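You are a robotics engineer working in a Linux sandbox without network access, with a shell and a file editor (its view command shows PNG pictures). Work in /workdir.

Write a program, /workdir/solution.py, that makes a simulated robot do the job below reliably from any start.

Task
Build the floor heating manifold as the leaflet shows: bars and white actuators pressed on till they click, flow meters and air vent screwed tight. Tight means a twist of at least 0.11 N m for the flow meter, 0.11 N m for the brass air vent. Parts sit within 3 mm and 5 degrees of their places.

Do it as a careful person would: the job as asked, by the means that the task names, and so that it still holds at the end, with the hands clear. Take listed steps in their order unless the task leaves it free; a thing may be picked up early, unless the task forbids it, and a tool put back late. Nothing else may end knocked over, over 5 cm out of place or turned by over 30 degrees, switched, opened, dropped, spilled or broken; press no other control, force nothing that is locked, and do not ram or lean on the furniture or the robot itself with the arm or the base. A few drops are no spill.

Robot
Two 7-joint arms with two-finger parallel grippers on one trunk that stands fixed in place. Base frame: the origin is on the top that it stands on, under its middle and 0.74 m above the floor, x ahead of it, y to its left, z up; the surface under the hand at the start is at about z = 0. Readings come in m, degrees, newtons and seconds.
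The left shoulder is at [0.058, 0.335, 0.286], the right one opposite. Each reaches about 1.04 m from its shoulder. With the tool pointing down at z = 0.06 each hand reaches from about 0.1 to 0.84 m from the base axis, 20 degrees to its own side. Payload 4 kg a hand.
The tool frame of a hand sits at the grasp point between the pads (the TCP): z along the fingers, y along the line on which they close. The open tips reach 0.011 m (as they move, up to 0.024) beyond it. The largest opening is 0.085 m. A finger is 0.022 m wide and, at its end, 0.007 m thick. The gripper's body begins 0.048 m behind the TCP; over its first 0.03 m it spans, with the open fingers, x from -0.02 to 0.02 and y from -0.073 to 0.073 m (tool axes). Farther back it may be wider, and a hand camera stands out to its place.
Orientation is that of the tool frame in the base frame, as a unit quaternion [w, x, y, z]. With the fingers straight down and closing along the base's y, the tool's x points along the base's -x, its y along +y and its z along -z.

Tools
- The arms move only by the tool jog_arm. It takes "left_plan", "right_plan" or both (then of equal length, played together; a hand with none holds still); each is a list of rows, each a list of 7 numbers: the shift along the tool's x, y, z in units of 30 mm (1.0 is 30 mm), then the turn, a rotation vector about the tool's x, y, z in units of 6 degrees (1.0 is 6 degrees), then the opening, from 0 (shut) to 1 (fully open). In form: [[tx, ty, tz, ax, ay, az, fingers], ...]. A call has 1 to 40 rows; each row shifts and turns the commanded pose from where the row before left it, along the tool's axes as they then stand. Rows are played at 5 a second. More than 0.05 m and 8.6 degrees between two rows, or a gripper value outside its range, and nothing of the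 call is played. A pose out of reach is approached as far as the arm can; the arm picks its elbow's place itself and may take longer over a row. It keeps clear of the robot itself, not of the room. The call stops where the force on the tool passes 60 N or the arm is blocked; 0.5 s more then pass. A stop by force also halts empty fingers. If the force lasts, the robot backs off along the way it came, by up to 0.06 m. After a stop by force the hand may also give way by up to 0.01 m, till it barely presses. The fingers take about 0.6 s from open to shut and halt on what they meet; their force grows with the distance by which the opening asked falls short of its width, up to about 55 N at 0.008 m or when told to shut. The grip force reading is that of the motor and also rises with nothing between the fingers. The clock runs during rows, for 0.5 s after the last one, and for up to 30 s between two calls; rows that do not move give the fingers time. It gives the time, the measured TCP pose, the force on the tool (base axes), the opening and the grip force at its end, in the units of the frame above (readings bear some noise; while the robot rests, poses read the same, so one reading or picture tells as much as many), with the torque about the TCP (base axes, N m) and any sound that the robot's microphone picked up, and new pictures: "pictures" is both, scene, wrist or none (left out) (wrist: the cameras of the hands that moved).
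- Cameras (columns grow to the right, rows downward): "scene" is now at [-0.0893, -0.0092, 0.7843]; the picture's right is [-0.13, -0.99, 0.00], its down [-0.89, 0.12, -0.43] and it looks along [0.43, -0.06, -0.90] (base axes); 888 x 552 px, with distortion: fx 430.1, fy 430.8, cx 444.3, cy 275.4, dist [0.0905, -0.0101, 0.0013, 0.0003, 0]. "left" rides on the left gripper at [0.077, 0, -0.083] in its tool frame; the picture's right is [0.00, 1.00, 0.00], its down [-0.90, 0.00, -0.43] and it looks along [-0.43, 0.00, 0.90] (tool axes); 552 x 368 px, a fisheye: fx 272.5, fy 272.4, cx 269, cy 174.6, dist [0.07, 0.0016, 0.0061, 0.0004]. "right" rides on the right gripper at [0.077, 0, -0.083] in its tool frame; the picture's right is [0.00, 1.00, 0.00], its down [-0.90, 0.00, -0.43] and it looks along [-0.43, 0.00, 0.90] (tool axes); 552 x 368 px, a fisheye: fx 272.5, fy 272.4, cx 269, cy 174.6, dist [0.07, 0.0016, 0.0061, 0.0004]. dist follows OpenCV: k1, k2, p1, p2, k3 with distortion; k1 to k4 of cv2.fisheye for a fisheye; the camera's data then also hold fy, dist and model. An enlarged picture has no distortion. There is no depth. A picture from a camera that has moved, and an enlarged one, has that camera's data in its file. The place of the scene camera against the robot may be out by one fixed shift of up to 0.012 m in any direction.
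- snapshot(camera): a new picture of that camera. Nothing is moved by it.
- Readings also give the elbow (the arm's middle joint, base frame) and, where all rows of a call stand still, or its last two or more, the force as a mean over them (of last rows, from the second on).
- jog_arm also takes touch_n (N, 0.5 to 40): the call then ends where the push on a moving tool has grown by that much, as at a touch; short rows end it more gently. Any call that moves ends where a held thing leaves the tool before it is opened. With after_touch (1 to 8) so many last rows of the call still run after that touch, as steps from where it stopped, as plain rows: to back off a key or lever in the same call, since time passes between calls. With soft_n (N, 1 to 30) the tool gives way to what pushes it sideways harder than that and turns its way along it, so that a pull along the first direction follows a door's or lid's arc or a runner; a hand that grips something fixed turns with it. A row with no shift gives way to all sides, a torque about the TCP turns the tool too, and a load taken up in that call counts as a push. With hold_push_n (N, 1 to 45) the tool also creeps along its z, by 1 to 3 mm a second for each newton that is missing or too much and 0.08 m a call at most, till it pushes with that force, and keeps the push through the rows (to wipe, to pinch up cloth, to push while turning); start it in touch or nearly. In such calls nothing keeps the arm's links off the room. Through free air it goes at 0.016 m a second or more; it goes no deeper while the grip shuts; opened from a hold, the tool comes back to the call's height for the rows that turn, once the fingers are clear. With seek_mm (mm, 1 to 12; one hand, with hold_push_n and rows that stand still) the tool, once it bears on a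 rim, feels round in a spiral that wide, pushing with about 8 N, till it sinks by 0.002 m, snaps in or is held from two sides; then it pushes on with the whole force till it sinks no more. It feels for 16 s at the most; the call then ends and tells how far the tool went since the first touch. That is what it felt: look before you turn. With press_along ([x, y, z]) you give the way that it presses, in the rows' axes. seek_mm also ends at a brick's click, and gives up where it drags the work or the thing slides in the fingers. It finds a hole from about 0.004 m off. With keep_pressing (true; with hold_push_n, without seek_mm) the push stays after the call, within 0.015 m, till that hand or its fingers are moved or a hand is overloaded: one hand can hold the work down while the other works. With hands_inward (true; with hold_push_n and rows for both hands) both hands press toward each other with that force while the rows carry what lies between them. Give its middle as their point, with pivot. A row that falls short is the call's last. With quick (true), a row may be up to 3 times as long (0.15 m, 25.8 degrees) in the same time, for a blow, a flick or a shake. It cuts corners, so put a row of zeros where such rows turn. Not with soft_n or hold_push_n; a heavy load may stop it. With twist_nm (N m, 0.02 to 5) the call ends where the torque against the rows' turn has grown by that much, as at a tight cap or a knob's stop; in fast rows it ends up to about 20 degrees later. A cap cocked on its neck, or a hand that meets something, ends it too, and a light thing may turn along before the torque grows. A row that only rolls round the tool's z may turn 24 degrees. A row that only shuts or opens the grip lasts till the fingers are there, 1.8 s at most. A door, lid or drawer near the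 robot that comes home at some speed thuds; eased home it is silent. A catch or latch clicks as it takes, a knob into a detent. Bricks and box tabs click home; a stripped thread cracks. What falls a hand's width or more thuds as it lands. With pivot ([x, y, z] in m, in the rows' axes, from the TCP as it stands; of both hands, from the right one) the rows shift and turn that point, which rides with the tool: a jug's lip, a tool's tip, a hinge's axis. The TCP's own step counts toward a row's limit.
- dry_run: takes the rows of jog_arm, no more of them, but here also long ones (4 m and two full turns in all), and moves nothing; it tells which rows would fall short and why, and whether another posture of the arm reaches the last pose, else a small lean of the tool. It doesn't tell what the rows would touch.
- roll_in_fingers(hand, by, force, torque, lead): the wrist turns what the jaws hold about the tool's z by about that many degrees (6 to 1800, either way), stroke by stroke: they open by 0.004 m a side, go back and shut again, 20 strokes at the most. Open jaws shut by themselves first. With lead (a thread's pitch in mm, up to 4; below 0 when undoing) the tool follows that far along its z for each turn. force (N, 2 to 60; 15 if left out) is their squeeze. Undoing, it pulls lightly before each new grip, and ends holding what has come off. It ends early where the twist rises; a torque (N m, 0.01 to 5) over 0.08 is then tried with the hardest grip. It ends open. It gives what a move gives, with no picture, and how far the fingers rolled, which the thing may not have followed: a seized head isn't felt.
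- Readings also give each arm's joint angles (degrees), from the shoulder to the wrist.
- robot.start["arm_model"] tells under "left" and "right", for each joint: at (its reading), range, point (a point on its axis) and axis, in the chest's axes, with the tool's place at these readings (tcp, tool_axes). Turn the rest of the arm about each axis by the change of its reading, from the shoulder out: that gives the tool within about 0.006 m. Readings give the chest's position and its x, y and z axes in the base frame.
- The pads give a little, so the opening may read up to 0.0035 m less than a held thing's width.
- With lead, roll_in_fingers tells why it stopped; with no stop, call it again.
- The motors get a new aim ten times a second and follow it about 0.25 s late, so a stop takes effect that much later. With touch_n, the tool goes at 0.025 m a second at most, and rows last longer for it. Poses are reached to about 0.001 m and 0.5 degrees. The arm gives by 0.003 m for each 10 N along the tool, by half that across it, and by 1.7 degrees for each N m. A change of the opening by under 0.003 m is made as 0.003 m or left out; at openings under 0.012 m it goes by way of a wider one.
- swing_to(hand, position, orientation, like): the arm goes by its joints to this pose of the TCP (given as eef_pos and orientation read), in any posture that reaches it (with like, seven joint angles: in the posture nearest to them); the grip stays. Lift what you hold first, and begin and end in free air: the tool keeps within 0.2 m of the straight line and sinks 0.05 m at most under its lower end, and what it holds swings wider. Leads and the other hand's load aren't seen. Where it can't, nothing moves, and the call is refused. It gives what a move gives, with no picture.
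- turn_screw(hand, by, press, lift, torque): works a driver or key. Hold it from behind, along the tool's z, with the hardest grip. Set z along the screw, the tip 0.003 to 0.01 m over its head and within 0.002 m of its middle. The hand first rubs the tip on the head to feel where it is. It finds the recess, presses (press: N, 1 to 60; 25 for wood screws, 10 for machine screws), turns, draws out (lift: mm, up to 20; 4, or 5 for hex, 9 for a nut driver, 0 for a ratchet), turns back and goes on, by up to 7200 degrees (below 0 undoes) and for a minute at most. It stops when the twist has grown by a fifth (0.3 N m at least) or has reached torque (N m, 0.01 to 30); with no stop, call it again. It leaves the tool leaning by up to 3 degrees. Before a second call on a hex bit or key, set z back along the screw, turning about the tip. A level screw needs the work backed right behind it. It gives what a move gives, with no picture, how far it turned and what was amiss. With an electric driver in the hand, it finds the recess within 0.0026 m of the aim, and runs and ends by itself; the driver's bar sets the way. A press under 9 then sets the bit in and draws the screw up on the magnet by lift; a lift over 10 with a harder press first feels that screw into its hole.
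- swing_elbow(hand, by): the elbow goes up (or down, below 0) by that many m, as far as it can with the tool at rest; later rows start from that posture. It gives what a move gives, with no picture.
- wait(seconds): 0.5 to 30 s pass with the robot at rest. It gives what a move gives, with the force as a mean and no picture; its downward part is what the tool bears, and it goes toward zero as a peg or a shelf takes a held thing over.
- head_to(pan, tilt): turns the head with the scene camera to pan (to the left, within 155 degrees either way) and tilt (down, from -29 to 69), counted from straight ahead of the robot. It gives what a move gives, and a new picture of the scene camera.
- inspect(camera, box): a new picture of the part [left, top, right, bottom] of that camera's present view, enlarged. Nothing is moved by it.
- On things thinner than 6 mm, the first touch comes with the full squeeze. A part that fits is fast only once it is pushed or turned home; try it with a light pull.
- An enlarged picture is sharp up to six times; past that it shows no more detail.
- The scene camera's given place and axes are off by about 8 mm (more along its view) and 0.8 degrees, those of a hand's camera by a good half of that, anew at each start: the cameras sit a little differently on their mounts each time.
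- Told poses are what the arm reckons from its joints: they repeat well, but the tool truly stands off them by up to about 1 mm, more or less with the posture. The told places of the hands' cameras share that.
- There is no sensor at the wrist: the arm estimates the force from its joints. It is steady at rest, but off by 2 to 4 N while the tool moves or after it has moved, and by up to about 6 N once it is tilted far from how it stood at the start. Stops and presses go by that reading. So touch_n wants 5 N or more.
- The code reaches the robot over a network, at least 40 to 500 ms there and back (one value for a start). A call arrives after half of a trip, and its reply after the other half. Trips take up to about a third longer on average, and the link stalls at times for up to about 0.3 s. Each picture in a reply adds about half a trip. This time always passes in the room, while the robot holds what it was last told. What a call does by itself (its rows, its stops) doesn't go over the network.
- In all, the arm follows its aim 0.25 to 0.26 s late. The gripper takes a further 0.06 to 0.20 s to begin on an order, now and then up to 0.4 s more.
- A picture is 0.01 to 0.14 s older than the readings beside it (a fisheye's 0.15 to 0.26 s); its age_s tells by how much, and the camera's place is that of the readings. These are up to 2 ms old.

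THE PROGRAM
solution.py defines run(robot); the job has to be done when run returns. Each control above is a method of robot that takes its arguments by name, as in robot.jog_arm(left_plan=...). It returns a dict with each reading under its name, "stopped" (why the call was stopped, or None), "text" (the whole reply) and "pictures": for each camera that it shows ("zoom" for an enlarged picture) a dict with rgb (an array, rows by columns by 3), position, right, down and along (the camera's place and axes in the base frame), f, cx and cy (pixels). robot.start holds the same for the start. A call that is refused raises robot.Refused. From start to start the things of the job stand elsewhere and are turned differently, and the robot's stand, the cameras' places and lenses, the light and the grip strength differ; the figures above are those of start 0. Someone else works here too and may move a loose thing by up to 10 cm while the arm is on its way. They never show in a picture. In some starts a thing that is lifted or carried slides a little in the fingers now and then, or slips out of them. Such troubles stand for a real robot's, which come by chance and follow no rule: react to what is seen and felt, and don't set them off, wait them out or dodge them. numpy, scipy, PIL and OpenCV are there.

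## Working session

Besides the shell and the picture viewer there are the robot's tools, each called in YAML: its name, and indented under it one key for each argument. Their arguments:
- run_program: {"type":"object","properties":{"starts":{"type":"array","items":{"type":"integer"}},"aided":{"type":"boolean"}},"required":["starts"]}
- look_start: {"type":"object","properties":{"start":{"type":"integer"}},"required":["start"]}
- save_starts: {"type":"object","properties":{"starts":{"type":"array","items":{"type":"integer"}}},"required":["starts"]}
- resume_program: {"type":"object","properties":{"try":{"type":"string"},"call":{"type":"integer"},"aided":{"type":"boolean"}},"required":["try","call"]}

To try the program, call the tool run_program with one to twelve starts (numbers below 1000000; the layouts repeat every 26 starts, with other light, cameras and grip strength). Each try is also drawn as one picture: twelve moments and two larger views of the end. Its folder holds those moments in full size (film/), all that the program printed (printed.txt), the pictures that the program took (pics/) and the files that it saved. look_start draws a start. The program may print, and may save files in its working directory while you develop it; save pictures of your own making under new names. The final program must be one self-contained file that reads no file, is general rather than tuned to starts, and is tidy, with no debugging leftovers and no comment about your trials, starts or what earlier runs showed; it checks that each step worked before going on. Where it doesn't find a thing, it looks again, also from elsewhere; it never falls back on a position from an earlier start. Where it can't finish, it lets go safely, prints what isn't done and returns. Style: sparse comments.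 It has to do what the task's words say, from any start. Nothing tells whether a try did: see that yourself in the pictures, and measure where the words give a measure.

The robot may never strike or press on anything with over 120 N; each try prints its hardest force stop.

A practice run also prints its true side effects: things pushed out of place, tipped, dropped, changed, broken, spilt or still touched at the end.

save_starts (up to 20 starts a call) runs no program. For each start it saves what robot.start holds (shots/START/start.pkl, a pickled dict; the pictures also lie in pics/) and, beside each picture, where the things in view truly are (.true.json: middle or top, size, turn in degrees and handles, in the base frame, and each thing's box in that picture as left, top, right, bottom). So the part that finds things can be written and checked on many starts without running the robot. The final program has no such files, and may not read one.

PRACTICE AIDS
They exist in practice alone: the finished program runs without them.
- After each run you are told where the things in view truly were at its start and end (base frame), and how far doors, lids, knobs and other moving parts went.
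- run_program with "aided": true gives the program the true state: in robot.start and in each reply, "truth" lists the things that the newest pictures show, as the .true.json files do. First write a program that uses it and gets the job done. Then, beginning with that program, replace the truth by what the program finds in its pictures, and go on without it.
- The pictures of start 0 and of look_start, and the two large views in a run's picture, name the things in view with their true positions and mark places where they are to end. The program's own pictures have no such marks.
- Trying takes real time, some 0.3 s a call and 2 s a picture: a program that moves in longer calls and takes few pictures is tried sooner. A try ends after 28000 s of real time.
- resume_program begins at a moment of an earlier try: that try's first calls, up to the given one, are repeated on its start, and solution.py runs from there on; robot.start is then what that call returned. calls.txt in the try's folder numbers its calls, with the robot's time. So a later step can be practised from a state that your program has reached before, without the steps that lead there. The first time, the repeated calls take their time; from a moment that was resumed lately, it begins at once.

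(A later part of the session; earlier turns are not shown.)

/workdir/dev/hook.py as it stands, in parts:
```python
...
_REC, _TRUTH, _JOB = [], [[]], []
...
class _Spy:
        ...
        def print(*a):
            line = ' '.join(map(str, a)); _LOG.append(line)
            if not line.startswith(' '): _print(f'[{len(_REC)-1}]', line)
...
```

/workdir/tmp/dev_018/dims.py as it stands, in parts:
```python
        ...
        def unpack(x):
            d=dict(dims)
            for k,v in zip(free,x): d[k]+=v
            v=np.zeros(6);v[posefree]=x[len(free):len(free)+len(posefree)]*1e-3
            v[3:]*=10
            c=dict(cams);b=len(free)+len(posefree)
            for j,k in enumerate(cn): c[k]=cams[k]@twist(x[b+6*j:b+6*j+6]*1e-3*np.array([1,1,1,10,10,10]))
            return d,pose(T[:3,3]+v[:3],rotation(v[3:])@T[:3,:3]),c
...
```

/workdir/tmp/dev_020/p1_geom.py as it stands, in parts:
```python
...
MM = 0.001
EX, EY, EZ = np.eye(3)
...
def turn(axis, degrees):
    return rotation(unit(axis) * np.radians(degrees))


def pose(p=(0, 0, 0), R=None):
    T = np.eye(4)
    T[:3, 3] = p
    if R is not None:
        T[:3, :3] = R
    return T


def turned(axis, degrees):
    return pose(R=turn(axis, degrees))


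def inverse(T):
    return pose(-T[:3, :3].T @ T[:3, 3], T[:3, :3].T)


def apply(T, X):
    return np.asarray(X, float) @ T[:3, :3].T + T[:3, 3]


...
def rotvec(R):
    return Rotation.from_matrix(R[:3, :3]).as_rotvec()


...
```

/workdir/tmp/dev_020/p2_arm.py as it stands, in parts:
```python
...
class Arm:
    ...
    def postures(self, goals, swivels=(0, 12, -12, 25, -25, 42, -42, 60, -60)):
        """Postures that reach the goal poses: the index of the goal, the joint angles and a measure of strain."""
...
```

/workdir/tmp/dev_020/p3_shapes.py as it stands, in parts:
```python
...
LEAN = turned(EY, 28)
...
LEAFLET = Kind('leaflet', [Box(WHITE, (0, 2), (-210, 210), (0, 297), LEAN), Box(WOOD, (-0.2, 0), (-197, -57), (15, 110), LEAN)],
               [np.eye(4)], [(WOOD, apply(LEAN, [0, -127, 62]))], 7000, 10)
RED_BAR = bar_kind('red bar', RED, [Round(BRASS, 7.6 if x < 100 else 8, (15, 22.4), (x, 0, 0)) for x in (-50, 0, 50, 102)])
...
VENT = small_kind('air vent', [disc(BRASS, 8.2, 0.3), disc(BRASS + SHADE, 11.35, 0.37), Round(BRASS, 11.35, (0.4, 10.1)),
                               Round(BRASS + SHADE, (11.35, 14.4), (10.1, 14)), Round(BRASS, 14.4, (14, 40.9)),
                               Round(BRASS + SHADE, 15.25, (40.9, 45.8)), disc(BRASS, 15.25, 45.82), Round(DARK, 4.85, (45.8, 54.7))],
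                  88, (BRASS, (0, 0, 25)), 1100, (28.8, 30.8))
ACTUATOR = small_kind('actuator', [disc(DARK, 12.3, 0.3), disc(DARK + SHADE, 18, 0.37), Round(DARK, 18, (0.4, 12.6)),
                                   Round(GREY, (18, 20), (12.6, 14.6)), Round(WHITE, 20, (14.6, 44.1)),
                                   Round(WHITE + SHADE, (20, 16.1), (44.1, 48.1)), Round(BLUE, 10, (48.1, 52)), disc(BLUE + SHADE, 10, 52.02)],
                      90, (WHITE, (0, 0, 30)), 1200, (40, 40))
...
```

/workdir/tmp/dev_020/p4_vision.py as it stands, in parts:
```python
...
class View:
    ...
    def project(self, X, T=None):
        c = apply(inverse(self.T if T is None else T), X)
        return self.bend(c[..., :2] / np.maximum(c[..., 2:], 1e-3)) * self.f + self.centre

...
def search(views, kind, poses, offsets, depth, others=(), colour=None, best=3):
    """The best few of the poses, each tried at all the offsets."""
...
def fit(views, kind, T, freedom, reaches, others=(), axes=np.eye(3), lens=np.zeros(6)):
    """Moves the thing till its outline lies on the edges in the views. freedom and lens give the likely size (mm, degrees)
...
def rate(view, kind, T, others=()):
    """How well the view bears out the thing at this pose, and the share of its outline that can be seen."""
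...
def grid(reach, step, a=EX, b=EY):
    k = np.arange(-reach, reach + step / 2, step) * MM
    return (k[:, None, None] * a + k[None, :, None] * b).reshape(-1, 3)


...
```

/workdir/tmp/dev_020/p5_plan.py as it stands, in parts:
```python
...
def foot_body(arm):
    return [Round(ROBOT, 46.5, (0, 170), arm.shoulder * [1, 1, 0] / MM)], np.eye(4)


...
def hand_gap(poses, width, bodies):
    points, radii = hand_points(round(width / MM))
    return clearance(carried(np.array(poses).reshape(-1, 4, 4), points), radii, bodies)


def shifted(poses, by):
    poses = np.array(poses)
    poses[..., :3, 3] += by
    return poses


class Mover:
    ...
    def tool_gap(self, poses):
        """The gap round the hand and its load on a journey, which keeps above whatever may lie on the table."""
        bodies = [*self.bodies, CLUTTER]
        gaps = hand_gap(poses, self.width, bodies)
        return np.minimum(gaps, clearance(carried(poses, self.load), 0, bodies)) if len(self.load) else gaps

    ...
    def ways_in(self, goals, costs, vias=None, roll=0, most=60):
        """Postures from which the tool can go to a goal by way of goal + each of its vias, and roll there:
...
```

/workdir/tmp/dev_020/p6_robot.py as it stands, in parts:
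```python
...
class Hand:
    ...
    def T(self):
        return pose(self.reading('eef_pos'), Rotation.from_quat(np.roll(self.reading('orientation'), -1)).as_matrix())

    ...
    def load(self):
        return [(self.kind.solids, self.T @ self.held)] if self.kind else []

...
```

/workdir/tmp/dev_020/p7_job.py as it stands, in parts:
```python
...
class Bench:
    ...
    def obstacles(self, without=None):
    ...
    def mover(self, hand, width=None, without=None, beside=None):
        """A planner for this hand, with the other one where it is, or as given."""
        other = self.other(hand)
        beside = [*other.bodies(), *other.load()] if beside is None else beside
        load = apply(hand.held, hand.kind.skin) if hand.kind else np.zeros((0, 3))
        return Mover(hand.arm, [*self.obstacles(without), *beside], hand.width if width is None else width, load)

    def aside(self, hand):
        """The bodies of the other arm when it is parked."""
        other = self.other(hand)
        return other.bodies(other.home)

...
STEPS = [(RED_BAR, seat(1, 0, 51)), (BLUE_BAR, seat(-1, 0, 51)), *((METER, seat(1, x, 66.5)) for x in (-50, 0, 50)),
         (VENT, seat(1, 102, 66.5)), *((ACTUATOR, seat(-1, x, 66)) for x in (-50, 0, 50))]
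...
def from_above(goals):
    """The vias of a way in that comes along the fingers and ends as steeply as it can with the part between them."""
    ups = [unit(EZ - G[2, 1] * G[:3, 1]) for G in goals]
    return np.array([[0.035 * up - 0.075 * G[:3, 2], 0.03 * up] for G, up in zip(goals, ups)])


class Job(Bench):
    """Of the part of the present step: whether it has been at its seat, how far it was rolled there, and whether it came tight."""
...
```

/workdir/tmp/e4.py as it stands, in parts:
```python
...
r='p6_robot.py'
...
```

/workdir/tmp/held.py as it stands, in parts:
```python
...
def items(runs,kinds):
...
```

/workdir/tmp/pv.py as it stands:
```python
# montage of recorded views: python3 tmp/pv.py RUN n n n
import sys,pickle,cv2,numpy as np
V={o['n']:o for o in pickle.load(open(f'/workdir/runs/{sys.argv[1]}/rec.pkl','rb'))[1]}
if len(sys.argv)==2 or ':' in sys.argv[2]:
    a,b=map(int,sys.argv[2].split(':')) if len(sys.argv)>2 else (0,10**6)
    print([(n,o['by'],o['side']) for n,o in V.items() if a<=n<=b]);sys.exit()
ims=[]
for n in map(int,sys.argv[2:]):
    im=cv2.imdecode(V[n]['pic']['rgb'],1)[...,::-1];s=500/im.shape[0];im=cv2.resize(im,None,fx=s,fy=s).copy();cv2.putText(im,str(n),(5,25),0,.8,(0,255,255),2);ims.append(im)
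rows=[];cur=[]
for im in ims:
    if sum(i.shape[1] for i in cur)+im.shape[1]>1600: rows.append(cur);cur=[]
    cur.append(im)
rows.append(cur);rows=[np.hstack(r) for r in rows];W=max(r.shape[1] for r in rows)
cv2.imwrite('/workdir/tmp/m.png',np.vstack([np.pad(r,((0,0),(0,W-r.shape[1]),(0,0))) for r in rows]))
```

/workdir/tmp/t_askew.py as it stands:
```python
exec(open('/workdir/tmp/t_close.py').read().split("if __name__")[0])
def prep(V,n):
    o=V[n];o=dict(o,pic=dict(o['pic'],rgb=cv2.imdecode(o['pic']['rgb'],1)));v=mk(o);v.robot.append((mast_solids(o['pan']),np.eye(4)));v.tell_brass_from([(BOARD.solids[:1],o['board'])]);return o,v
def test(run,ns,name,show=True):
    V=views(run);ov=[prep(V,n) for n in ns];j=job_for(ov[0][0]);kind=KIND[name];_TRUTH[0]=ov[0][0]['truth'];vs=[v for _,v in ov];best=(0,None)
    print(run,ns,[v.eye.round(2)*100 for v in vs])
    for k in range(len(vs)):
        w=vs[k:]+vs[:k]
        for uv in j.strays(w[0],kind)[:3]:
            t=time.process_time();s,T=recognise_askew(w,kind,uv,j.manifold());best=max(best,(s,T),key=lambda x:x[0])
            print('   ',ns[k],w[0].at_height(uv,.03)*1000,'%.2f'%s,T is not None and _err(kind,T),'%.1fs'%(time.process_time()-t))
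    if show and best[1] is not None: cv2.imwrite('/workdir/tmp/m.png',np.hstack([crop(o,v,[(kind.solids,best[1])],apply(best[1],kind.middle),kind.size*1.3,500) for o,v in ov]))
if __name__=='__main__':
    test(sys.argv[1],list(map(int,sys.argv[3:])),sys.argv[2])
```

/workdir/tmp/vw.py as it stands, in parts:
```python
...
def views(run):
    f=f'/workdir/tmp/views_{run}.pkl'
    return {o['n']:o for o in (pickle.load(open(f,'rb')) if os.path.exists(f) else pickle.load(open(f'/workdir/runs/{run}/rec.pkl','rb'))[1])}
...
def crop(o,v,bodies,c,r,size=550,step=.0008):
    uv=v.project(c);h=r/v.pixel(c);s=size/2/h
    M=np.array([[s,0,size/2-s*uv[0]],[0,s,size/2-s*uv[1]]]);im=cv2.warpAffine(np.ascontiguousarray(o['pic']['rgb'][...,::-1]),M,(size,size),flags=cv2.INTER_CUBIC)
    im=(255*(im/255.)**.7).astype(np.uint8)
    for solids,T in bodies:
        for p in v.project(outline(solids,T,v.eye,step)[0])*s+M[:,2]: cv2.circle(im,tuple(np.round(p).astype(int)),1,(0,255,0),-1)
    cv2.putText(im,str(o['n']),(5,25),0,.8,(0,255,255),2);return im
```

```bash
cd /workdir && for s in 10 12 17 20 22 25; do echo "== $s"; grep "examine\|DROPPED\|^[a-z].*: \|on_seat\|put_down\|DONE" runs/020_start$s/log.txt | cut -c1-150 | grep -v "slipped out" | head -44; done
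```

```text
== 10
DROPPED ON PURPOSE red bar at [ 66.8  61.1 121.8]
  [87] 226s cpu 0.8 on_seat NONE
  [98] 265s cpu 18.6 examine red bar at [423.3  -8.6  30. ] score 0.72 [154.7  60.5  26.4] err [0.8 0.8 0.6] tilt 177.1/178
  [143] 368s cpu 53.6 build ======== red bar DONE rolled 0
DROPPED ON PURPOSE blue bar at [-20.7  25.1 122.2]
  [198] 491s cpu 0.8 on_seat NONE
  [224] 542s cpu 17.0 build ======== blue bar DONE rolled 0
  [275] 737s cpu 14.2 build ======== flow meter DONE rolled 1103.0
DROPPED ON PURPOSE flow meter at [  9.4 -50.8 164.8]
  [324] 837s cpu 0.9 on_seat NONE
  [358] 986s cpu 9.4 build ======== flow meter DONE rolled 1111.0
DROPPED ON PURPOSE flow meter at [  68.6 -102.9  166. ]
  [399] 1054s cpu 0.7 on_seat NONE
  [455] 1259s cpu 18.6 build ======== flow meter DONE rolled 1119.0
DROPPED ON PURPOSE air vent at [ 39.5 -58.2 165. ]
  [503] 1356s cpu 0.7 on_seat NONE
  [535] 1441s cpu 1.7 put_down [290.1  70.2 142.5]
  [555] 1480s cpu 0.7 on_seat NONE
  [610] 1688s cpu 19.0 build ======== air vent DONE rolled 1093.0
  [630] 1729s cpu 15.0 examine actuator at [ 213.6 -350.    30. ] score 0.60 [ -75.8 -176.6   20.1] err [-0.7  0.8  0.1] tilt 90.0/90
DROPPED ON PURPOSE actuator at [-59.4  92.7 161.6]
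  [671] 1818s cpu 0.9 on_seat NONE
  [687] 1856s cpu 12.0 examine actuator at [  76.1 -425.3   30. ] score 0.57 [-212.9 -347.3   20.5] err [ 0.2 -1.   0.5] tilt 91.4/90
  [703] 1896s cpu 0.8 on_seat NONE
  [750] 1985s cpu 14.4 build ======== actuator DONE rolled 0
DROPPED ON PURPOSE actuator at [-19.4  44.2 161.4]
  [797] 2081s cpu 1.0 on_seat NONE
  [828] 2171s cpu 0.9 on_seat NONE
actuator: the actuator is not where it was
  [847] 2208s cpu 0.8 on_seat NONE
actuator: the actuator is not where it was
  [863] 2230s cpu 0.9 on_seat NONE
actuator: the actuator is not where it was
== 12
  [86] 231s cpu 23.9 build ======== red bar DONE rolled 0
DROPPED ON PURPOSE blue bar at [-106.1  -25.8  122. ]
  [136] 346s cpu 1.0 on_seat NONE
  [146] 374s cpu 20.6 examine blue bar at [210.3 -93.7  30. ] score 0.78 [-105.2  -25.8   24. ] err [-0.6  1.3 -0.1] tilt 58.0/60
  [196] 502s cpu 46.7 build ======== blue bar DONE rolled 0
  [247] 707s cpu 14.9 build ======== flow meter DONE rolled 1082.0
  [299] 908s cpu 19.2 build ======== flow meter DONE rolled 1082.0
  [352] 1120s cpu 18.6 build ======== flow meter DONE rolled 1111.0
  [374] 1168s cpu 1.7 put_down [337.3  98.1 145.3]
DROPPED ON PURPOSE air vent at [  28.4 -145.5  163.7]
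  [414] 1246s cpu 0.8 on_seat NONE
  [475] 1478s cpu 18.0 build ======== air vent DONE rolled 1093.0
actuator: there is no way to grip the actuator
actuator: there is no way to grip the actuator
actuator: there is no way to grip the actuator
== 17
  [90] 234s cpu 22.4 build ======== red bar DONE rolled 0
DROPPED ON PURPOSE blue bar at [-66.1 -28.4 121.5]
  [135] 333s cpu 0.9 on_seat NONE
  [145] 364s cpu 20.7 examine blue bar at [262.4  33.2  30. ] score 0.66 [-42.5 -17.9  59.1] err [ 0.   0.3 -1. ] tilt 30.1/31
  [165] 422s cpu 3.0 put_down [276.1 223.7 157. ]
  [195] 484s cpu 42.3 build ======== blue bar DONE rolled 0
DROPPED ON PURPOSE flow meter at [ 55.5   0.2 164.8]
  [242] 591s cpu 0.9 on_seat NONE
  [290] 775s cpu 18.7 build ======== flow meter DONE rolled 1096.0
  [335] 950s cpu 14.8 build ======== flow meter DONE rolled 1119.0
  [386] 1146s cpu 14.4 build ======== flow meter DONE rolled 1095.0
  [435] 1351s cpu 16.3 build ======== air vent DONE rolled 1260.0
  [475] 1426s cpu 12.8 build ======== actuator DONE rolled 0
DROPPED ON PURPOSE actuator at [-21.8  20.9 162. ]
  [521] 1522s cpu 0.8 on_seat NONE
  [537] 1567s cpu 10.6 examine actuator at [-49.6 -70.9  30. ] NONE
  [556] 1625s cpu 16.1 examine actuator at [-58.3  89.5  30. ] NONE
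  [584] 1695s cpu 1.5 examine actuator at [-90.7 -98.   30. ] NONE
  [605] 1762s cpu 22.3 examine actuator at [-94.5 130.7  30. ] NONE
  [661] 1888s cpu 73.5 build ======== actuator DONE rolled 0
  [682] 1936s cpu 1.5 examine actuator at [-89.3 -99.4  30. ] NONE
  [700] 1993s cpu 14.1 examine actuator at [-94.7 137.5  30. ] NONE
  [718] 2043s cpu 4.1 examine actuator at [  39.1 -230.    30. ] NONE
  [748] 2119s cpu 13.3 examine actuator at [-51.4  86.5  30. ] NONE
  [768] 2174s cpu 7.0 examine actuator at [ -64.4 -301.2   30. ] NONE
  [789] 2226s cpu 10.7 examine actuator at [ 631.6 -179.3   30. ] NONE
  [796] 2250s cpu 6.7 examine actuator at [ -33.9 -655.2   30. ] NONE
  [808] 2285s cpu 1.4 examine actuator at [ 370.3 -218.8   30. ] NONE
  [815] 2301s cpu 1.5 examine actuator at [ 270.2 -242.    30. ] NONE
  [823] 2316s cpu 9.3 examine actuator at [ -79.2 -674.9   30. ] NONE
actuator: no actuator is to be found
  [867] 2414s cpu 5.4 examine actuator at [-91.5 -98.8  30. ] NONE
  [889] 2481s cpu 17.8 examine actuator at [-94.7 129.2  30. ] NONE
  [928] 2574s cpu 6.4 examine actuator at [ -62.6 -304.1   30. ] NONE
  [965] 2651s cpu 17.0 examine actuator at [491.7 -73.   30. ] NONE
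  [986] 2709s cpu 16.8 examine actuator at [490.9  33.   30. ] NONE
  [1001] 2754s cpu 12.3 examine actuator at [ 634.6 -177.3   30. ] NONE
  [1024] 2816s cpu 1.4 examine actuator at [ 270.6 -237.3   30. ] NONE
  [1030] 2828s cpu 1.4 examine actuator at [ 370.9 -221.2   30. ] NONE
  [1041] 2850s cpu 6.8 examine actuator at [ -78.6 -674.2   30. ] NONE
actuator: no actuator is to be found
  [1091] 2957s cpu 6.4 examine actuator at [-89.4 -96.8  30. ] NONE
  [1104] examine FAILED there is no way to look there
  [1133] 3085s cpu 14.1 examine actuator at [-53. -74.  30.] NONE
== 20
DROPPED ON PURPOSE red bar at [ 77.8 -38.7 122.5]
  [86] 266s cpu 0.8 on_seat NONE
red bar: there is no way to grip the red bar
  [114] 400s cpu 0.8 on_seat NONE
red bar: there is no way to grip the red bar
  [120] 414s cpu 0.7 on_seat NONE
red bar: there is no way to grip the red bar
== 22
  [84] 217s cpu 23.1 build ======== red bar DONE rolled 0
  [93] 245s cpu 71.6 examine blue bar at [ 226.3 -282.    30. ] NONE
  [100] 288s cpu 57.9 examine blue bar at [ 234. -126.   30.] NONE
DROPPED ON PURPOSE blue bar at [-84.5  29.5 122.6]
  [153] 443s cpu 0.9 on_seat NONE
  [203] 558s cpu 30.4 build ======== blue bar DONE rolled 0
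DROPPED ON PURPOSE flow meter at [ 66.6  53.4 165.7]
  [241] 624s cpu 0.8 on_seat NONE
  [291] 808s cpu 17.0 build ======== flow meter DONE rolled 1112.0
DROPPED ON PURPOSE flow meter at [ -6.4  -2.5 165.8]
  [339] 906s cpu 0.8 on_seat NONE
  [372] 1057s cpu 8.5 build ======== flow meter DONE rolled 1101.0
  [426] 1248s cpu 13.9 build ======== flow meter DONE rolled 1106.0
DROPPED ON PURPOSE air vent at [  19.3 -141.6  163.5]
  [469] 1329s cpu 0.8 on_seat score 0.29 lift 0.0 err [27.8 39.4 54. ] tilt 0.0/0
air vent: the air vent is not where it was
  [477] 1340s cpu 0.8 on_seat NONE
  [508] 1485s cpu 8.0 build ======== air vent DONE rolled 1099.0
actuator: the actuator is not where it was
DROPPED ON PURPOSE actuator at [-29.3  77.3 162.3]
  [578] 1608s cpu 0.9 on_seat NONE
  [626] 1696s cpu 21.9 build ======== actuator DONE rolled 0
DROPPED ON PURPOSE actuator at [ -4.8   7.  162. ]
  [674] 1798s cpu 0.9 on_seat NONE
  [701] 1882s cpu 4.0 put_down [340.   32.4 144.7]
  [747] 1968s cpu 51.4 build ======== actuator DONE rolled 0
  [792] 2051s cpu 14.3 build ======== actuator DONE rolled 0
== 25
DROPPED ON PURPOSE red bar at [ 16.8 -49.2 122. ]
  [83] 214s cpu 0.7 on_seat NONE
  [94] 257s cpu 104.7 examine red bar at [ 234.4 -128.9   30. ] score 0.65 [ -6.2 -50.6  32.2] err [ 1.2  1.6 -0.8] tilt 80.8/82
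  [136] 364s cpu 144.3 build ======== red bar DONE rolled 0
  [187] 469s cpu 24.6 build ======== blue bar DONE rolled 0
  [234] 653s cpu 14.0 build ======== flow meter DONE rolled 1244.0
DROPPED ON PURPOSE flow meter at [ -4.9 -12.  165.5]
  [284] 758s cpu 0.9 on_seat NONE
  [318] 907s cpu 9.8 build ======== flow meter DONE rolled 1112.0
  [371] 1096s cpu 15.0 build ======== flow meter DONE rolled 1112.0
air vent: the air vent is not where it was
air vent: there is no way to grip the air vent
air vent: there is no way to grip the air vent
```

```bash
cd /workdir && python3 tmp/pv.py 020_start10 824:877;python3 tmp/pv.py 020_start12 475:489; python3 tmp/pv.py 020_start17 518:560; python3 tmp/pv.py 020_start20 81:124; python3 tmp/pv.py 020_start25 372:400; python3 tmp/pv.py 020_start22 84:106; grep -A3 "^  \[\(83[0-9]\|84[0-9]\|85[0-9]\)\]" runs/020_start10/log.txt | cut -c1-150 | head -30; grep -A2 "^  \[\(8[5-9]\)\].*observe" runs/020_start22/log.txt | cut -c1-150 | head
```

```text
[(828, 'on_seat', 'right'), (831, 'look_over', 'left'), (835, 'confirm', 'right'), (839, 'approach', 'right'), (841, 'approach', 'right'), (847, 'on_seat', 'right'), (850, 'confirm', 'right'), (856, 'approach', 'right'), (858, 'approach', 'right'), (863, 'on_seat', 'right'), (866, 'confirm', 'right'), (870, 'approach', 'right'), (872, 'approach', 'right')]
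[(478, 'confirm', 'right'), (482, 'confirm', 'right'), (486, 'confirm', 'right')]
[(521, 'on_seat', 'right'), (523, 'look_over', 'right'), (527, 'examine', 'left'), (529, 'examine', 'left'), (537, 'examine', 'right'), (549, 'examine', 'left'), (552, 'examine', 'left'), (556, 'examine', 'left')]
[(86, 'on_seat', 'left'), (88, 'look_over', 'left'), (90, 'look_over', None), (92, 'look_over', 'left'), (95, 'look_over', 'right'), (98, 'look_over', 'left'), (102, 'look_over', 'right'), (106, 'look_over', 'left'), (109, 'look_over', 'right'), (112, 'confirm', 'left'), (114, 'on_seat', 'left'), (117, 'confirm', 'left'), (120, 'on_seat', 'left'), (123, 'confirm', 'left')]
[(376, 'confirm', 'right'), (380, 'approach', 'right'), (382, 'approach', 'right'), (390, 'confirm', 'left'), (398, 'confirm', 'right')]
[(87, 'look_over', None), (89, 'examine', 'right'), (91, 'examine', 'right'), (93, 'examine', 'right'), (96, 'examine', 'right'), (98, 'examine', 'right'), (100, 'examine', 'right'), (102, 'look_over', 'right'), (105, 'confirm', 'right')]
  [830] 2179s cpu 0.0 travel left [240.2 110.7 234.2] z [ 1.5 -1.5 -9.8] q [ 49.  -6.  -3. 128.   2.  46.  -8.] cost 0.23 n 435
  [831] 2179s cpu 0.6 observe 
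  [832] 2184s cpu 0.0 travel left [400.  320.5 660. ] z [ 7.1 -0.  -7.1] q [  4. -18.   0.  70.   3.  83.  -3.] cost 0.00 n 1
  [834] 2190s cpu 0.1 travel right [129.9 -23.5 153.6] z [-1.5  1.5 -9.8] q [ 64.  12.  -2. 129. -18.  37.  84.] cost 0.35 n 361
  [835] 2190s cpu 0.3 observe 
        actuator 0.76 close [89.1 19.7 20. ] err [0.1 0.7 0. ] tilt 90.0/90
  [837] 2198s cpu 0.0 travel right [123.2  19.1 132.8] z [-4.1  0.  -9.1] q [ 63.  28.   2. 113. -27.  55. 138.] cost 6.05 n 77
  [841] approach FAILED the actuator is not where it was
  [841] grip FAILED the actuator is not where it was
  [841] build FAILED the actuator is not where it was
actuator: the actuator is not where it was
  [846] 2208s cpu 0.0 travel right [243.3 -53.9 202.4] z [ 1.5 -6.6 -7.4] q [ 72.  37.  -3.  91.  20.  91. 139.] cost 0.41 n 349
  [847] 2208s cpu 0.3 refit_board [-0.   0.3  0. ]
  [847] 2208s cpu 0.8 on_seat NONE
  [849] 2212s cpu 0.0 travel right [129.9  62.1 154. ] z [-1.4 -1.5 -9.8] q [ 73.  30.  -4.  99.  -5.  62. 152.] cost 0.18 n 316
  [850] 2212s cpu 0.2 observe 
        actuator 0.82 close [88.6 19.8 20. ] err [-0.4  0.8  0. ] tilt 90.0/90
  [854] 2220s cpu 0.0 travel right [123.2  19.4 131.9] z [-4.1  0.  -9.1] q [ 63.  28.   2. 113. -27.  55. 138.] cost 6.23 n 77
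  [858] approach FAILED the actuator is not where it was
  [858] grip FAILED the actuator is not where it was
  [858] build FAILED the actuator is not where it was
actuator: the actuator is not where it was
  [862] 2230s cpu 0.0 travel right [243.1 -54.7 202.8] z [ 1.5 -6.6 -7.4] q [ 72.  36.  -2.  91.  20.  91. 140.] cost 0.24 n 349
  [863] 2230s cpu 0.3 refit_board [ 0.1 -0.   0.1]
  [87] 225s cpu 7.5 observe 
        flow meter 0.76  [205.9 118.3  11.5] err [-13.1  20.3  -0.5] tilt 97.5/98
        flow meter 0.74  [209.4 -28.5  11.5] err [-13.6  18.5  -0.5] tilt 97.5/98
```

```bash
cd /workdir && python3 tmp/pv.py 020_start10 835 839 841 && cp tmp/m.png tmp/a.png; python3 tmp/pv.py 020_start12 478 && cp tmp/m.png tmp/b.png; python3 tmp/pv.py 020_start17 521 523 && cp tmp/m.png tmp/c.png; python3 tmp/pv.py 020_start20 88 112 && cp tmp/m.png tmp/d.png;  python3 tmp/pv.py 020_start25 376 382 390 && cp tmp/m.png tmp/e.png; python3 - <<'E'
import cv2,numpy as np
I={k:cv2.imread(f'/workdir/tmp/{k}.png') for k in 'abcde'}
rows=[I['a'],np.hstack([I['b'],I['c']]),I['d'],I['e']];W=max(r.shape[1] for r in rows)
cv2.imwrite('/workdir/tmp/m.png',cv2.resize(np.vstack([np.pad(r,((0,0),(0,W-r.shape[1]),(0,0))) for r in rows]),None,fx=.75,fy=.75,interpolation=cv2.INTER_AREA))
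E
```

```text
(no output)
```

View /workdir/tmp/m.png

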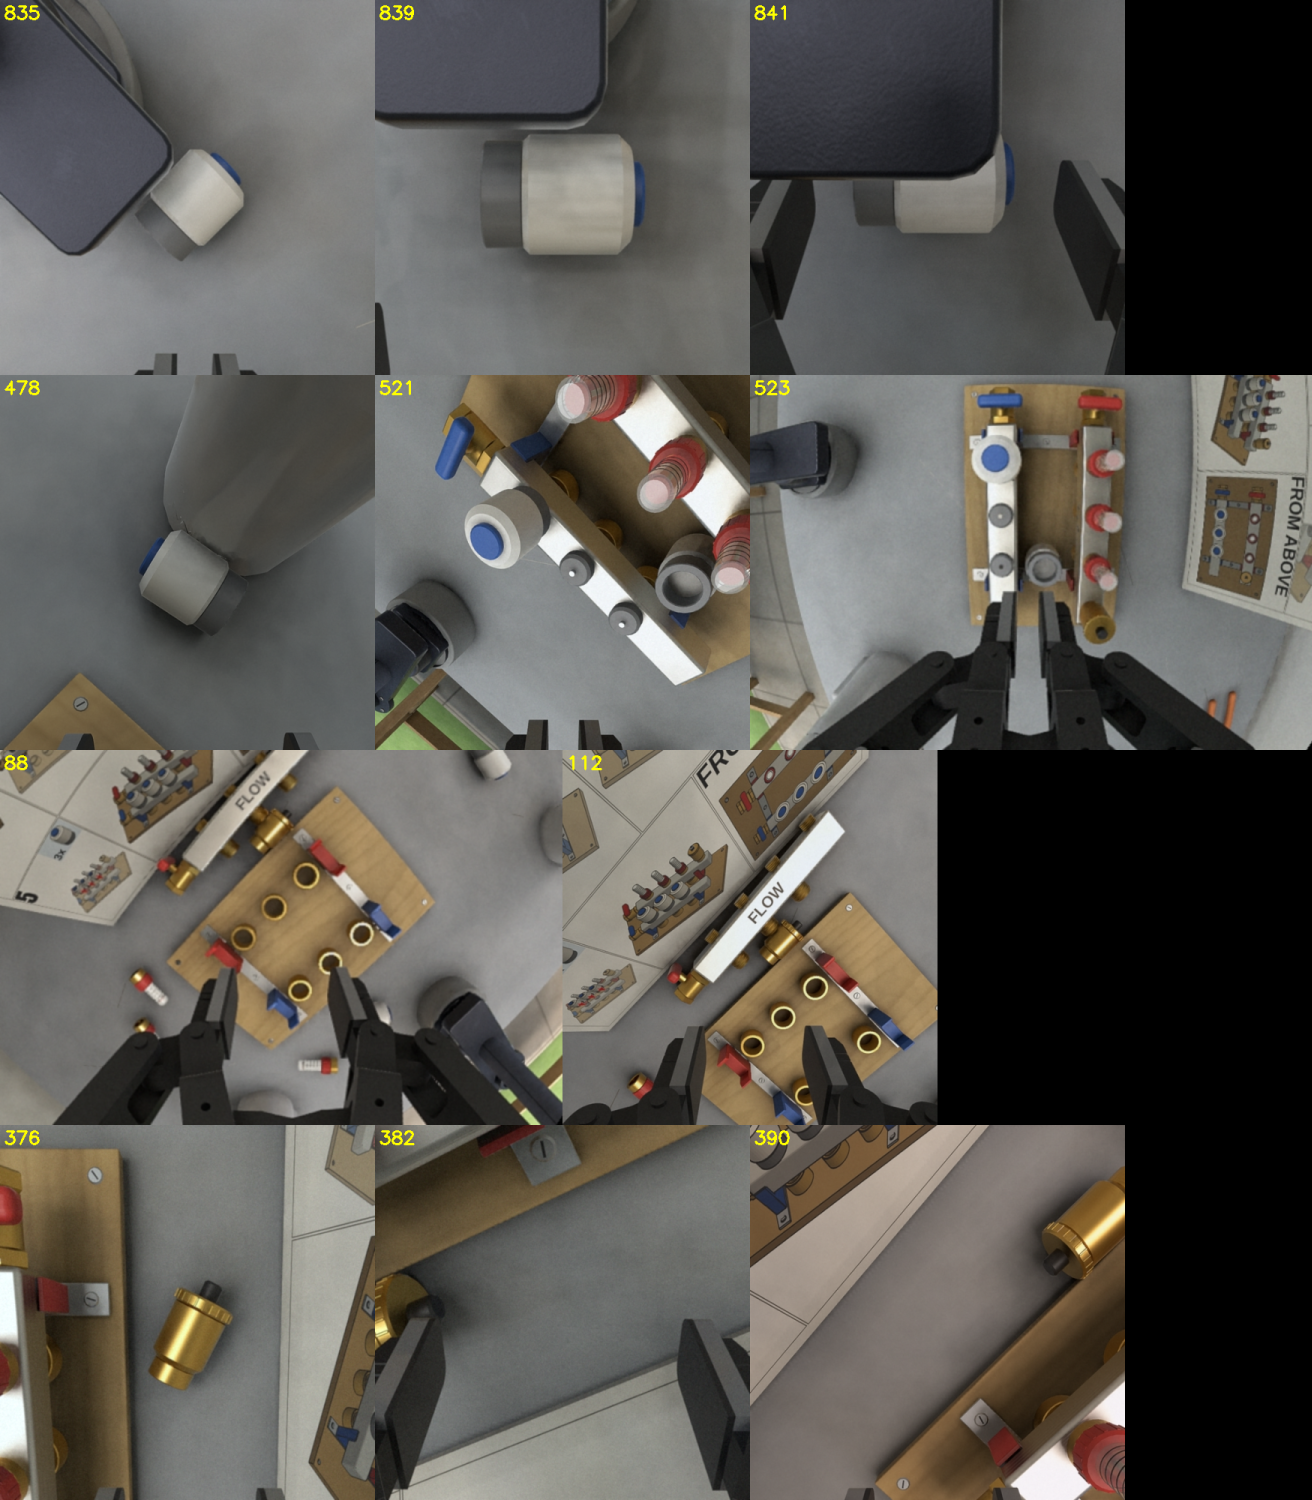

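```bash
cd /workdir && cat > tmp/state.py <<'E'
exec(open("/workdir/tmp/t_askew.py").read().rsplit("if __name__",1)[0])
def raw(cls,name):
    f=getattr(cls,name)
    for c in f.__closure__ or ():
        if getattr(c.cell_contents,'__name__','')==name: return c.cell_contents
    return f
def state(run,n,before=()):
    "a Job as it stood at view n, with the loose parts observed in the views before and n"
    rec,V=pickle.load(open(f'/workdir/runs/{run}/rec.pkl','rb'));V={o['n']:o for o in V}
    class R: start=unpack(rec[0][2]);Refused=Refused
    j=Job(R);o=V[n];j.board,j.leaflet,j.edge,j.fitted=o['board'],o['leaflet'],o['board'][1,3]+.6,STEPS[:o['fitted']]
    j.edge=float(re.search(r'edge ([\d.]+)',open(f'/workdir/runs/{run}/log.txt').read())[1])
    scene=[k for k in V if V[k]['by']=='set_up'][-1]
    for h in j.hands: h.home=V[scene]['hands'][h.side]['q']
    for _,_,r in rec[:n+1]:
        if not isinstance(r,str): j.link.state.update(r)
    for k in (*before,n): _TRUTH[0]=V[k]['truth'];raw(Bench,'observe')(j,prep(V,k)[1])
    return j,V
import re
def why(j,thing):
    kind=thing.kind;bodies=[*j.obstacles(thing),*(foot_body(h.arm) for h in j.hands)]
    for f in handy_grasps,spare_grasps:
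        t=time.time();ch=f(kind,thing.T,bodies);print(' ',f.__name__,len(ch),'with table only',len(f(kind,thing.T,[])))
        for hand in j.hands:
            for op in {c[2] for c in ch}:
                some=[c for c in ch if c[2]==op];goals=np.array([c[0] for c in some]);m=j.mover(hand,op,thing,j.aside(hand));v=from_above(goals)
                print('    ',hand.side,round(op*1000),'n',len(some),'goal gap',np.sort(hand_gap(goals,op,m.bodies))[::-1][:3]*1000,'via gap',np.sort(m.tool_gap(shifted(goals,v[:,0])))[::-1][:3]*1000,'postures',len(hand.arm.postures(goals)[0]),'ways',len(m.ways_in(goals,np.zeros(len(goals)),v)[0]))
CASES=[('020_start25',390,(41,),VENT),('020_start12',478,(),ACTUATOR),('020_start20',112,(),RED_BAR),('020_start10',835,(),ACTUATOR)]
if __name__=='__main__':
  for run_,n,before,kind in CASES:
    j,V=state(run_,n);th=[t for t in j.loose if t.kind is kind and t.close][0];print(run_,th.middle*1000,th.T[:3,2 if kind.spins else 0]*10,'leaflet',j.leaflet[:3,3]*1000,[(t.kind.name,t.middle*1000) for t in j.loose]);why(j,th)
E
OPENBLAS_NUM_THREADS=1 python3 tmp/state.py | cut -c1-220
```

```text
020_start25 [ 407.4 -201.3   14.7] [ 0.1 10.   0.3] leaflet [ 456.5 -167.7    0.9] [('air vent', array([ 407.4, -201.3,   14.7]))]
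  handy_grasps 0 with table only 19
  spare_grasps 0 with table only 68
020_start12 [ 125.1 -316.2   20. ] [ 2.1 -9.8  0. ] leaflet [ 480.  -243.9    0.9] [('actuator', array([ 125.1, -316.2,   20. ]))]
  handy_grasps 0 with table only 31
  spare_grasps 0 with table only 110
020_start20 [400.5  20.9  17.1] [  0.6 -10.    0. ] leaflet [422.1  36.1   0.9] [('red bar', array([400.5,  20.9,  17.1])), ('air vent', array([355.2,  15.3,  14.7]))]
  handy_grasps 0 with table only 10
  spare_grasps 0 with table only 20
020_start10 [89.1 19.7 20. ] [ 0. 10.  0.] leaflet [ 512.7 -145.5    0.9] [('actuator', array([89.1, 19.7, 20. ]))]
  handy_grasps 0 with table only 31
  spare_grasps 16 with table only 110
     left 72 n 6 goal gap [28.2 14.8 13.7] via gap [30. 30. 30.] postures 126 ways 81
     left 60 n 4 goal gap [7.7 7.7 4.7] via gap [30. 30. 30.] postures 0 ways 0
     left 47 n 2 goal gap [3.3 3.3] via gap [28.3 28.3] postures 0 ways 0
     left 52 n 4 goal gap [6.2 6.2 4.1] via gap [30.  30.  26.8] postures 0 ways 0
     right 72 n 6 goal gap [28.2 14.8 13.7] via gap [30. 30. 30.] postures 120 ways 77
     right 60 n 4 goal gap [7.7 7.7 4.7] via gap [29.6 17.5  3.9] postures 90 ways 0
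     right 47 n 2 goal gap [3.3 3.3] via gap [28.3 17.4] postures 45 ways 0
     right 52 n 4 goal gap [6.2 6.2 4.1] via gap [26.8 26.8 20.1] postures 96 ways 0
```

```bash
cd /workdir && cat > tmp/t_leaf.py <<'E'
exec(open("/workdir/tmp/t_askew.py").read().rsplit("if __name__",1)[0])
for d in sorted(glob.glob('/workdir/runs/019_*')+glob.glob('/workdir/runs/020_start25')):
    V=views(d.split('/')[-1]);ts=[t for o in V.values() for t in o['truth'] or [] if 'leaf' in t['name']]
    if not ts: print(d,'no truth');continue
    t=ts[0];G=pose([*t['centre'][:2],0],turn(EZ,t['yaw']+90))@pose([-.0965,0,0]);L=[o['leaflet'] for o in V.values() if o['by']=='confirm'][0]
    e=lambda T:((inverse(G)@T)[:2,3]*1000,round(np.degrees(rotvec(inverse(G)@T))[2],1))
    out=[]
    for n,o in V.items():
        if o['by'] in('calibrate',) or o['by'] in ('look_at','look_over') and o['side'] and len(out)<4:
            o,v=prep(V,n);s,share=rate(v,LEAFLET,L)
            if share>.45: T=fit([v],LEAFLET,L,[12,12,0,0,0,2],[25,18,12,8,5,3,2]);out.append((n,e(T),'%.2f %.2f'%rate(v,LEAFLET,T)))
    print(d[-11:],e(L),out)
E
OPENBLAS_NUM_THREADS=1 python3 tmp/t_leaf.py | sed 's/array//g;s/np.float64//g' | cut -c1-260
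```

```text
019_start10 (([4.4, 1.9]), (-0.2)) [(83, (([3. , 1.4]), (0.6)), '0.44 0.55'), (181, (([-2. ,  6.3]), (-0.1)), '0.51 0.49'), (255, (([5.2, 5.5]), (-1.3)), '0.52 0.53'), (397, (([6.9, 2.5]), (0.5)), '0.39 0.49')]
019_start12 (([ 9.5, -4. ]), (-0.3)) []
019_start17 (([12.6,  0.6]), (-1.3)) []
019_start18 (([ 0.1, -2.2]), (0.3)) [(718, (([2.9, 6.6]), (-0.7)), '0.54 0.47'), (791, (([ 4.9, -0.8]), (0.3)), '0.37 0.52'), (794, (([3. , 6.8]), (-0.7)), '0.51 0.60'), (895, (([ 3.8, -1.7]), (0.8)), '0.46 0.49')]
019_start19 (([11. , -1.3]), (-0.2)) []
019_start20 (([5.7, 0.6]), (0.2)) [(38, (([8.9, 8.8]), (-0.0)), '0.41 0.51')]
019_start21 (([11.2,  0.9]), (-1.5)) []
019_start22 (([-0.7, 20. ]), (-2.4)) []
019_start23 (([32.1, -0.3]), (-1.1)) []
019_start24 (([32.7, -2.7]), (-0.6)) []
020_start25 (([-18.1,  -1.7]), (1.0)) [(287, (([2.3, 1.1]), (1.3)), '0.38 0.59')]
```

```bash
cd /workdir && cat > tmp/t_leaf2.py <<'E'
exec(open("/workdir/tmp/t_askew.py").read().rsplit("if __name__",1)[0])
rng=np.random.default_rng(0);ims=[]
for d in sorted(glob.glob('/workdir/runs/019_*')+glob.glob('/workdir/runs/020_*')+glob.glob('/workdir/runs/018_*'))[int(sys.argv[1])::2]:
    V=views(d.split('/')[-1]);ts=[t for o in V.values() for t in o['truth'] or [] if 'leaf' in t['name']]
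    if not ts: continue
    t=ts[0];G=pose([*t['centre'][:2],0],turn(EZ,t['yaw']+90))@pose([-.0965,0,0])
    e=lambda T:'%.0f %.0f %.1f'%(*(inverse(G)@T)[:2,3]*1000,np.degrees(rotvec(inverse(G)@T))[2])
    out=[]
    for n,o in V.items():
        if o['by'] in ('look_at','look_over') and o['side'] and len(out)<3:
            o,v=prep(V,n);s,share=rate(v,LEAFLET,G)
            if share>.45:
                L=G@pose([*rng.uniform(-.03,.03,2),0])@turned(EZ,rng.uniform(-2,2))
                T=search([v],LEAFLET,[L@turned(EZ,a) for a in (-2,0,2)],grid(44,4),3*MM,v.robot,best=1)[0][1]
                T=fit([v],LEAFLET,T,[12,12,0,0,0,2],[14,10,7,5,3,2]);out.append((n,e(L),e(T),'%.2f %.2f'%rate(v,LEAFLET,T)))
                if len(out)==1 and len(ims)<3: ims.append(crop(o,v,[(LEAFLET.solids,T)],apply(T,[.03,0,.05]),.33,500,.004))
    if out: print(d[-11:],out)
if sys.argv[1]=='0': cv2.imwrite('/workdir/tmp/m.png',np.hstack(ims))
E
OPENBLAS_NUM_THREADS=1 python3 tmp/t_leaf2.py 0 | cut -c1-220 & OPENBLAS_NUM_THREADS=1 python3 tmp/t_leaf2.py 1 | cut -c1-220; wait
```

```text
019_start18 [(718, '8 -14 -1.8', '3 8 -0.7', '0.53 0.46'), (791, '-29 19 1.7', '6 -1 0.2', '0.38 0.52'), (794, '6 14 0.2', '3 8 -0.6', '0.51 0.60')]
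019_start20 [(38, '26 19 -2.0', '9 10 0.0', '0.41 0.51')]
020_start20 [(41, '21 -28 0.9', '10 9 -0.1', '0.41 0.51'), (95, '-19 22 0.2', '20 9 0.7', '0.39 0.48'), (109, '-12 -5 -1.9', '13 5 0.6', '0.46 0.62')]
020_start25 [(287, '-23 10 0.6', '3 1 1.2', '0.37 0.59')]
019_start10 [(83, '8 -14 -1.8', '4 1 0.5', '0.44 0.55'), (181, '-29 19 1.7', '-2 7 -0.0', '0.51 0.50'), (255, '6 14 0.2', '5 6 -1.2', '0.52 0.53')]
019_start21 [(353, '26 19 -2.0', '7 -6 -0.2', '0.47 0.44')]
020_start10 [(89, '21 -28 0.9', '2 0 -0.3', '0.47 0.55'), (507, '-19 22 0.2', '18 2 -0.6', '0.39 0.68')]
020_start17 [(523, '-12 -5 -1.9', '5 1 -0.3', '0.42 0.57'), (800, '-23 10 0.6', '3 1 1.1', '0.37 0.48'), (1010, '7 -7 2.0', '6 -11 -0.1', '0.34 0.45')]
020_start22 [(243, '29 11 0.6', '3 -1 0.5', '0.52 0.55'), (342, '11 -7 -1.5', '11 -2 -0.3', '0.48 0.52'), (481, '13 2 -0.8', '5 1 0.1', '0.48 0.57')]
```

View /workdir/tmp/m.png

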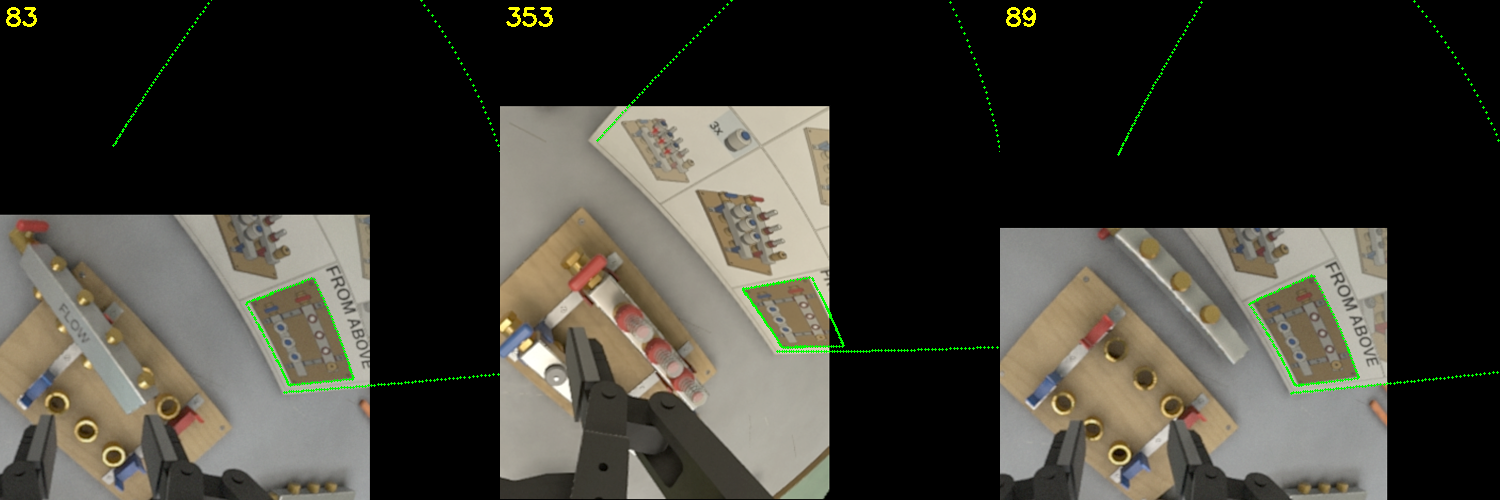

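```bash
cd /workdir && cat > tmp/t_leaf3.py <<'E'
exec(open("/workdir/tmp/t_askew.py").read().rsplit("if __name__",1)[0])
ims=[]
for run_,n in (('019_start10',181),('019_start18',794),('020_start22',243),('020_start17',523),('020_start20',109),('019_start23',None),('019_start24',None),('020_start25',None)):
    V=views(run_);t=[t for o in V.values() for t in o['truth'] or [] if 'leaf' in t['name']][0];G=pose([*t['centre'][:2],0],turn(EZ,t['yaw']+90))@pose([-.0965,0,0])
    if n is None: n=[k for k in V if V[k]['by']=='set_up'][-1];print(t)
    o,v=prep(V,n);y,z=np.meshgrid(np.arange(250,-250,-1.),np.arange(330,-40,-1.));P=apply(G@LEAN,np.stack([0*y,y,z],-1)*MM)
    uv=v.project(P).astype(np.float32);im=cv2.remap(np.ascontiguousarray(o['pic']['rgb'][...,::-1]),uv,None,cv2.INTER_LINEAR)
    for (y0,y1),(z0,z1) in (((-210,210),(0,297)),((-197,-57),(15,110))):
        for yy in (y0,y1):
            for zz in (z0,z1): cv2.drawMarker(im,(250-yy,330-zz),(0,255,0),0,14,1)
    ims.append(im)
ims.append(0*im);cv2.imwrite('/workdir/tmp/m.png',np.vstack([np.hstack(ims[k:k+3]) for k in (0,3,6)]))
E
OPENBLAS_NUM_THREADS=1 python3 tmp/t_leaf3.py
```

```text
{'name': 'manifold leaflet', 'centre': [0.528, -0.218, 0.133], 'size': [0.42, 0.193, 0.265], 'yaw': -93.0, 'tilt': 0, 'foot_top_z': [0.0, 0.265]}
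{'name': 'manifold leaflet', 'centre': [0.554, 0.063, 0.133], 'size': [0.42, 0.193, 0.265], 'yaw': -90.0, 'tilt': 0, 'foot_top_z': [0.0, 0.265]}
{'name': 'manifold leaflet', 'centre': [0.571, -0.164, 0.133], 'size': [0.42, 0.193, 0.265], 'yaw': -89.0, 'tilt': 0, 'foot_top_z': [0.0, 0.265]}
```

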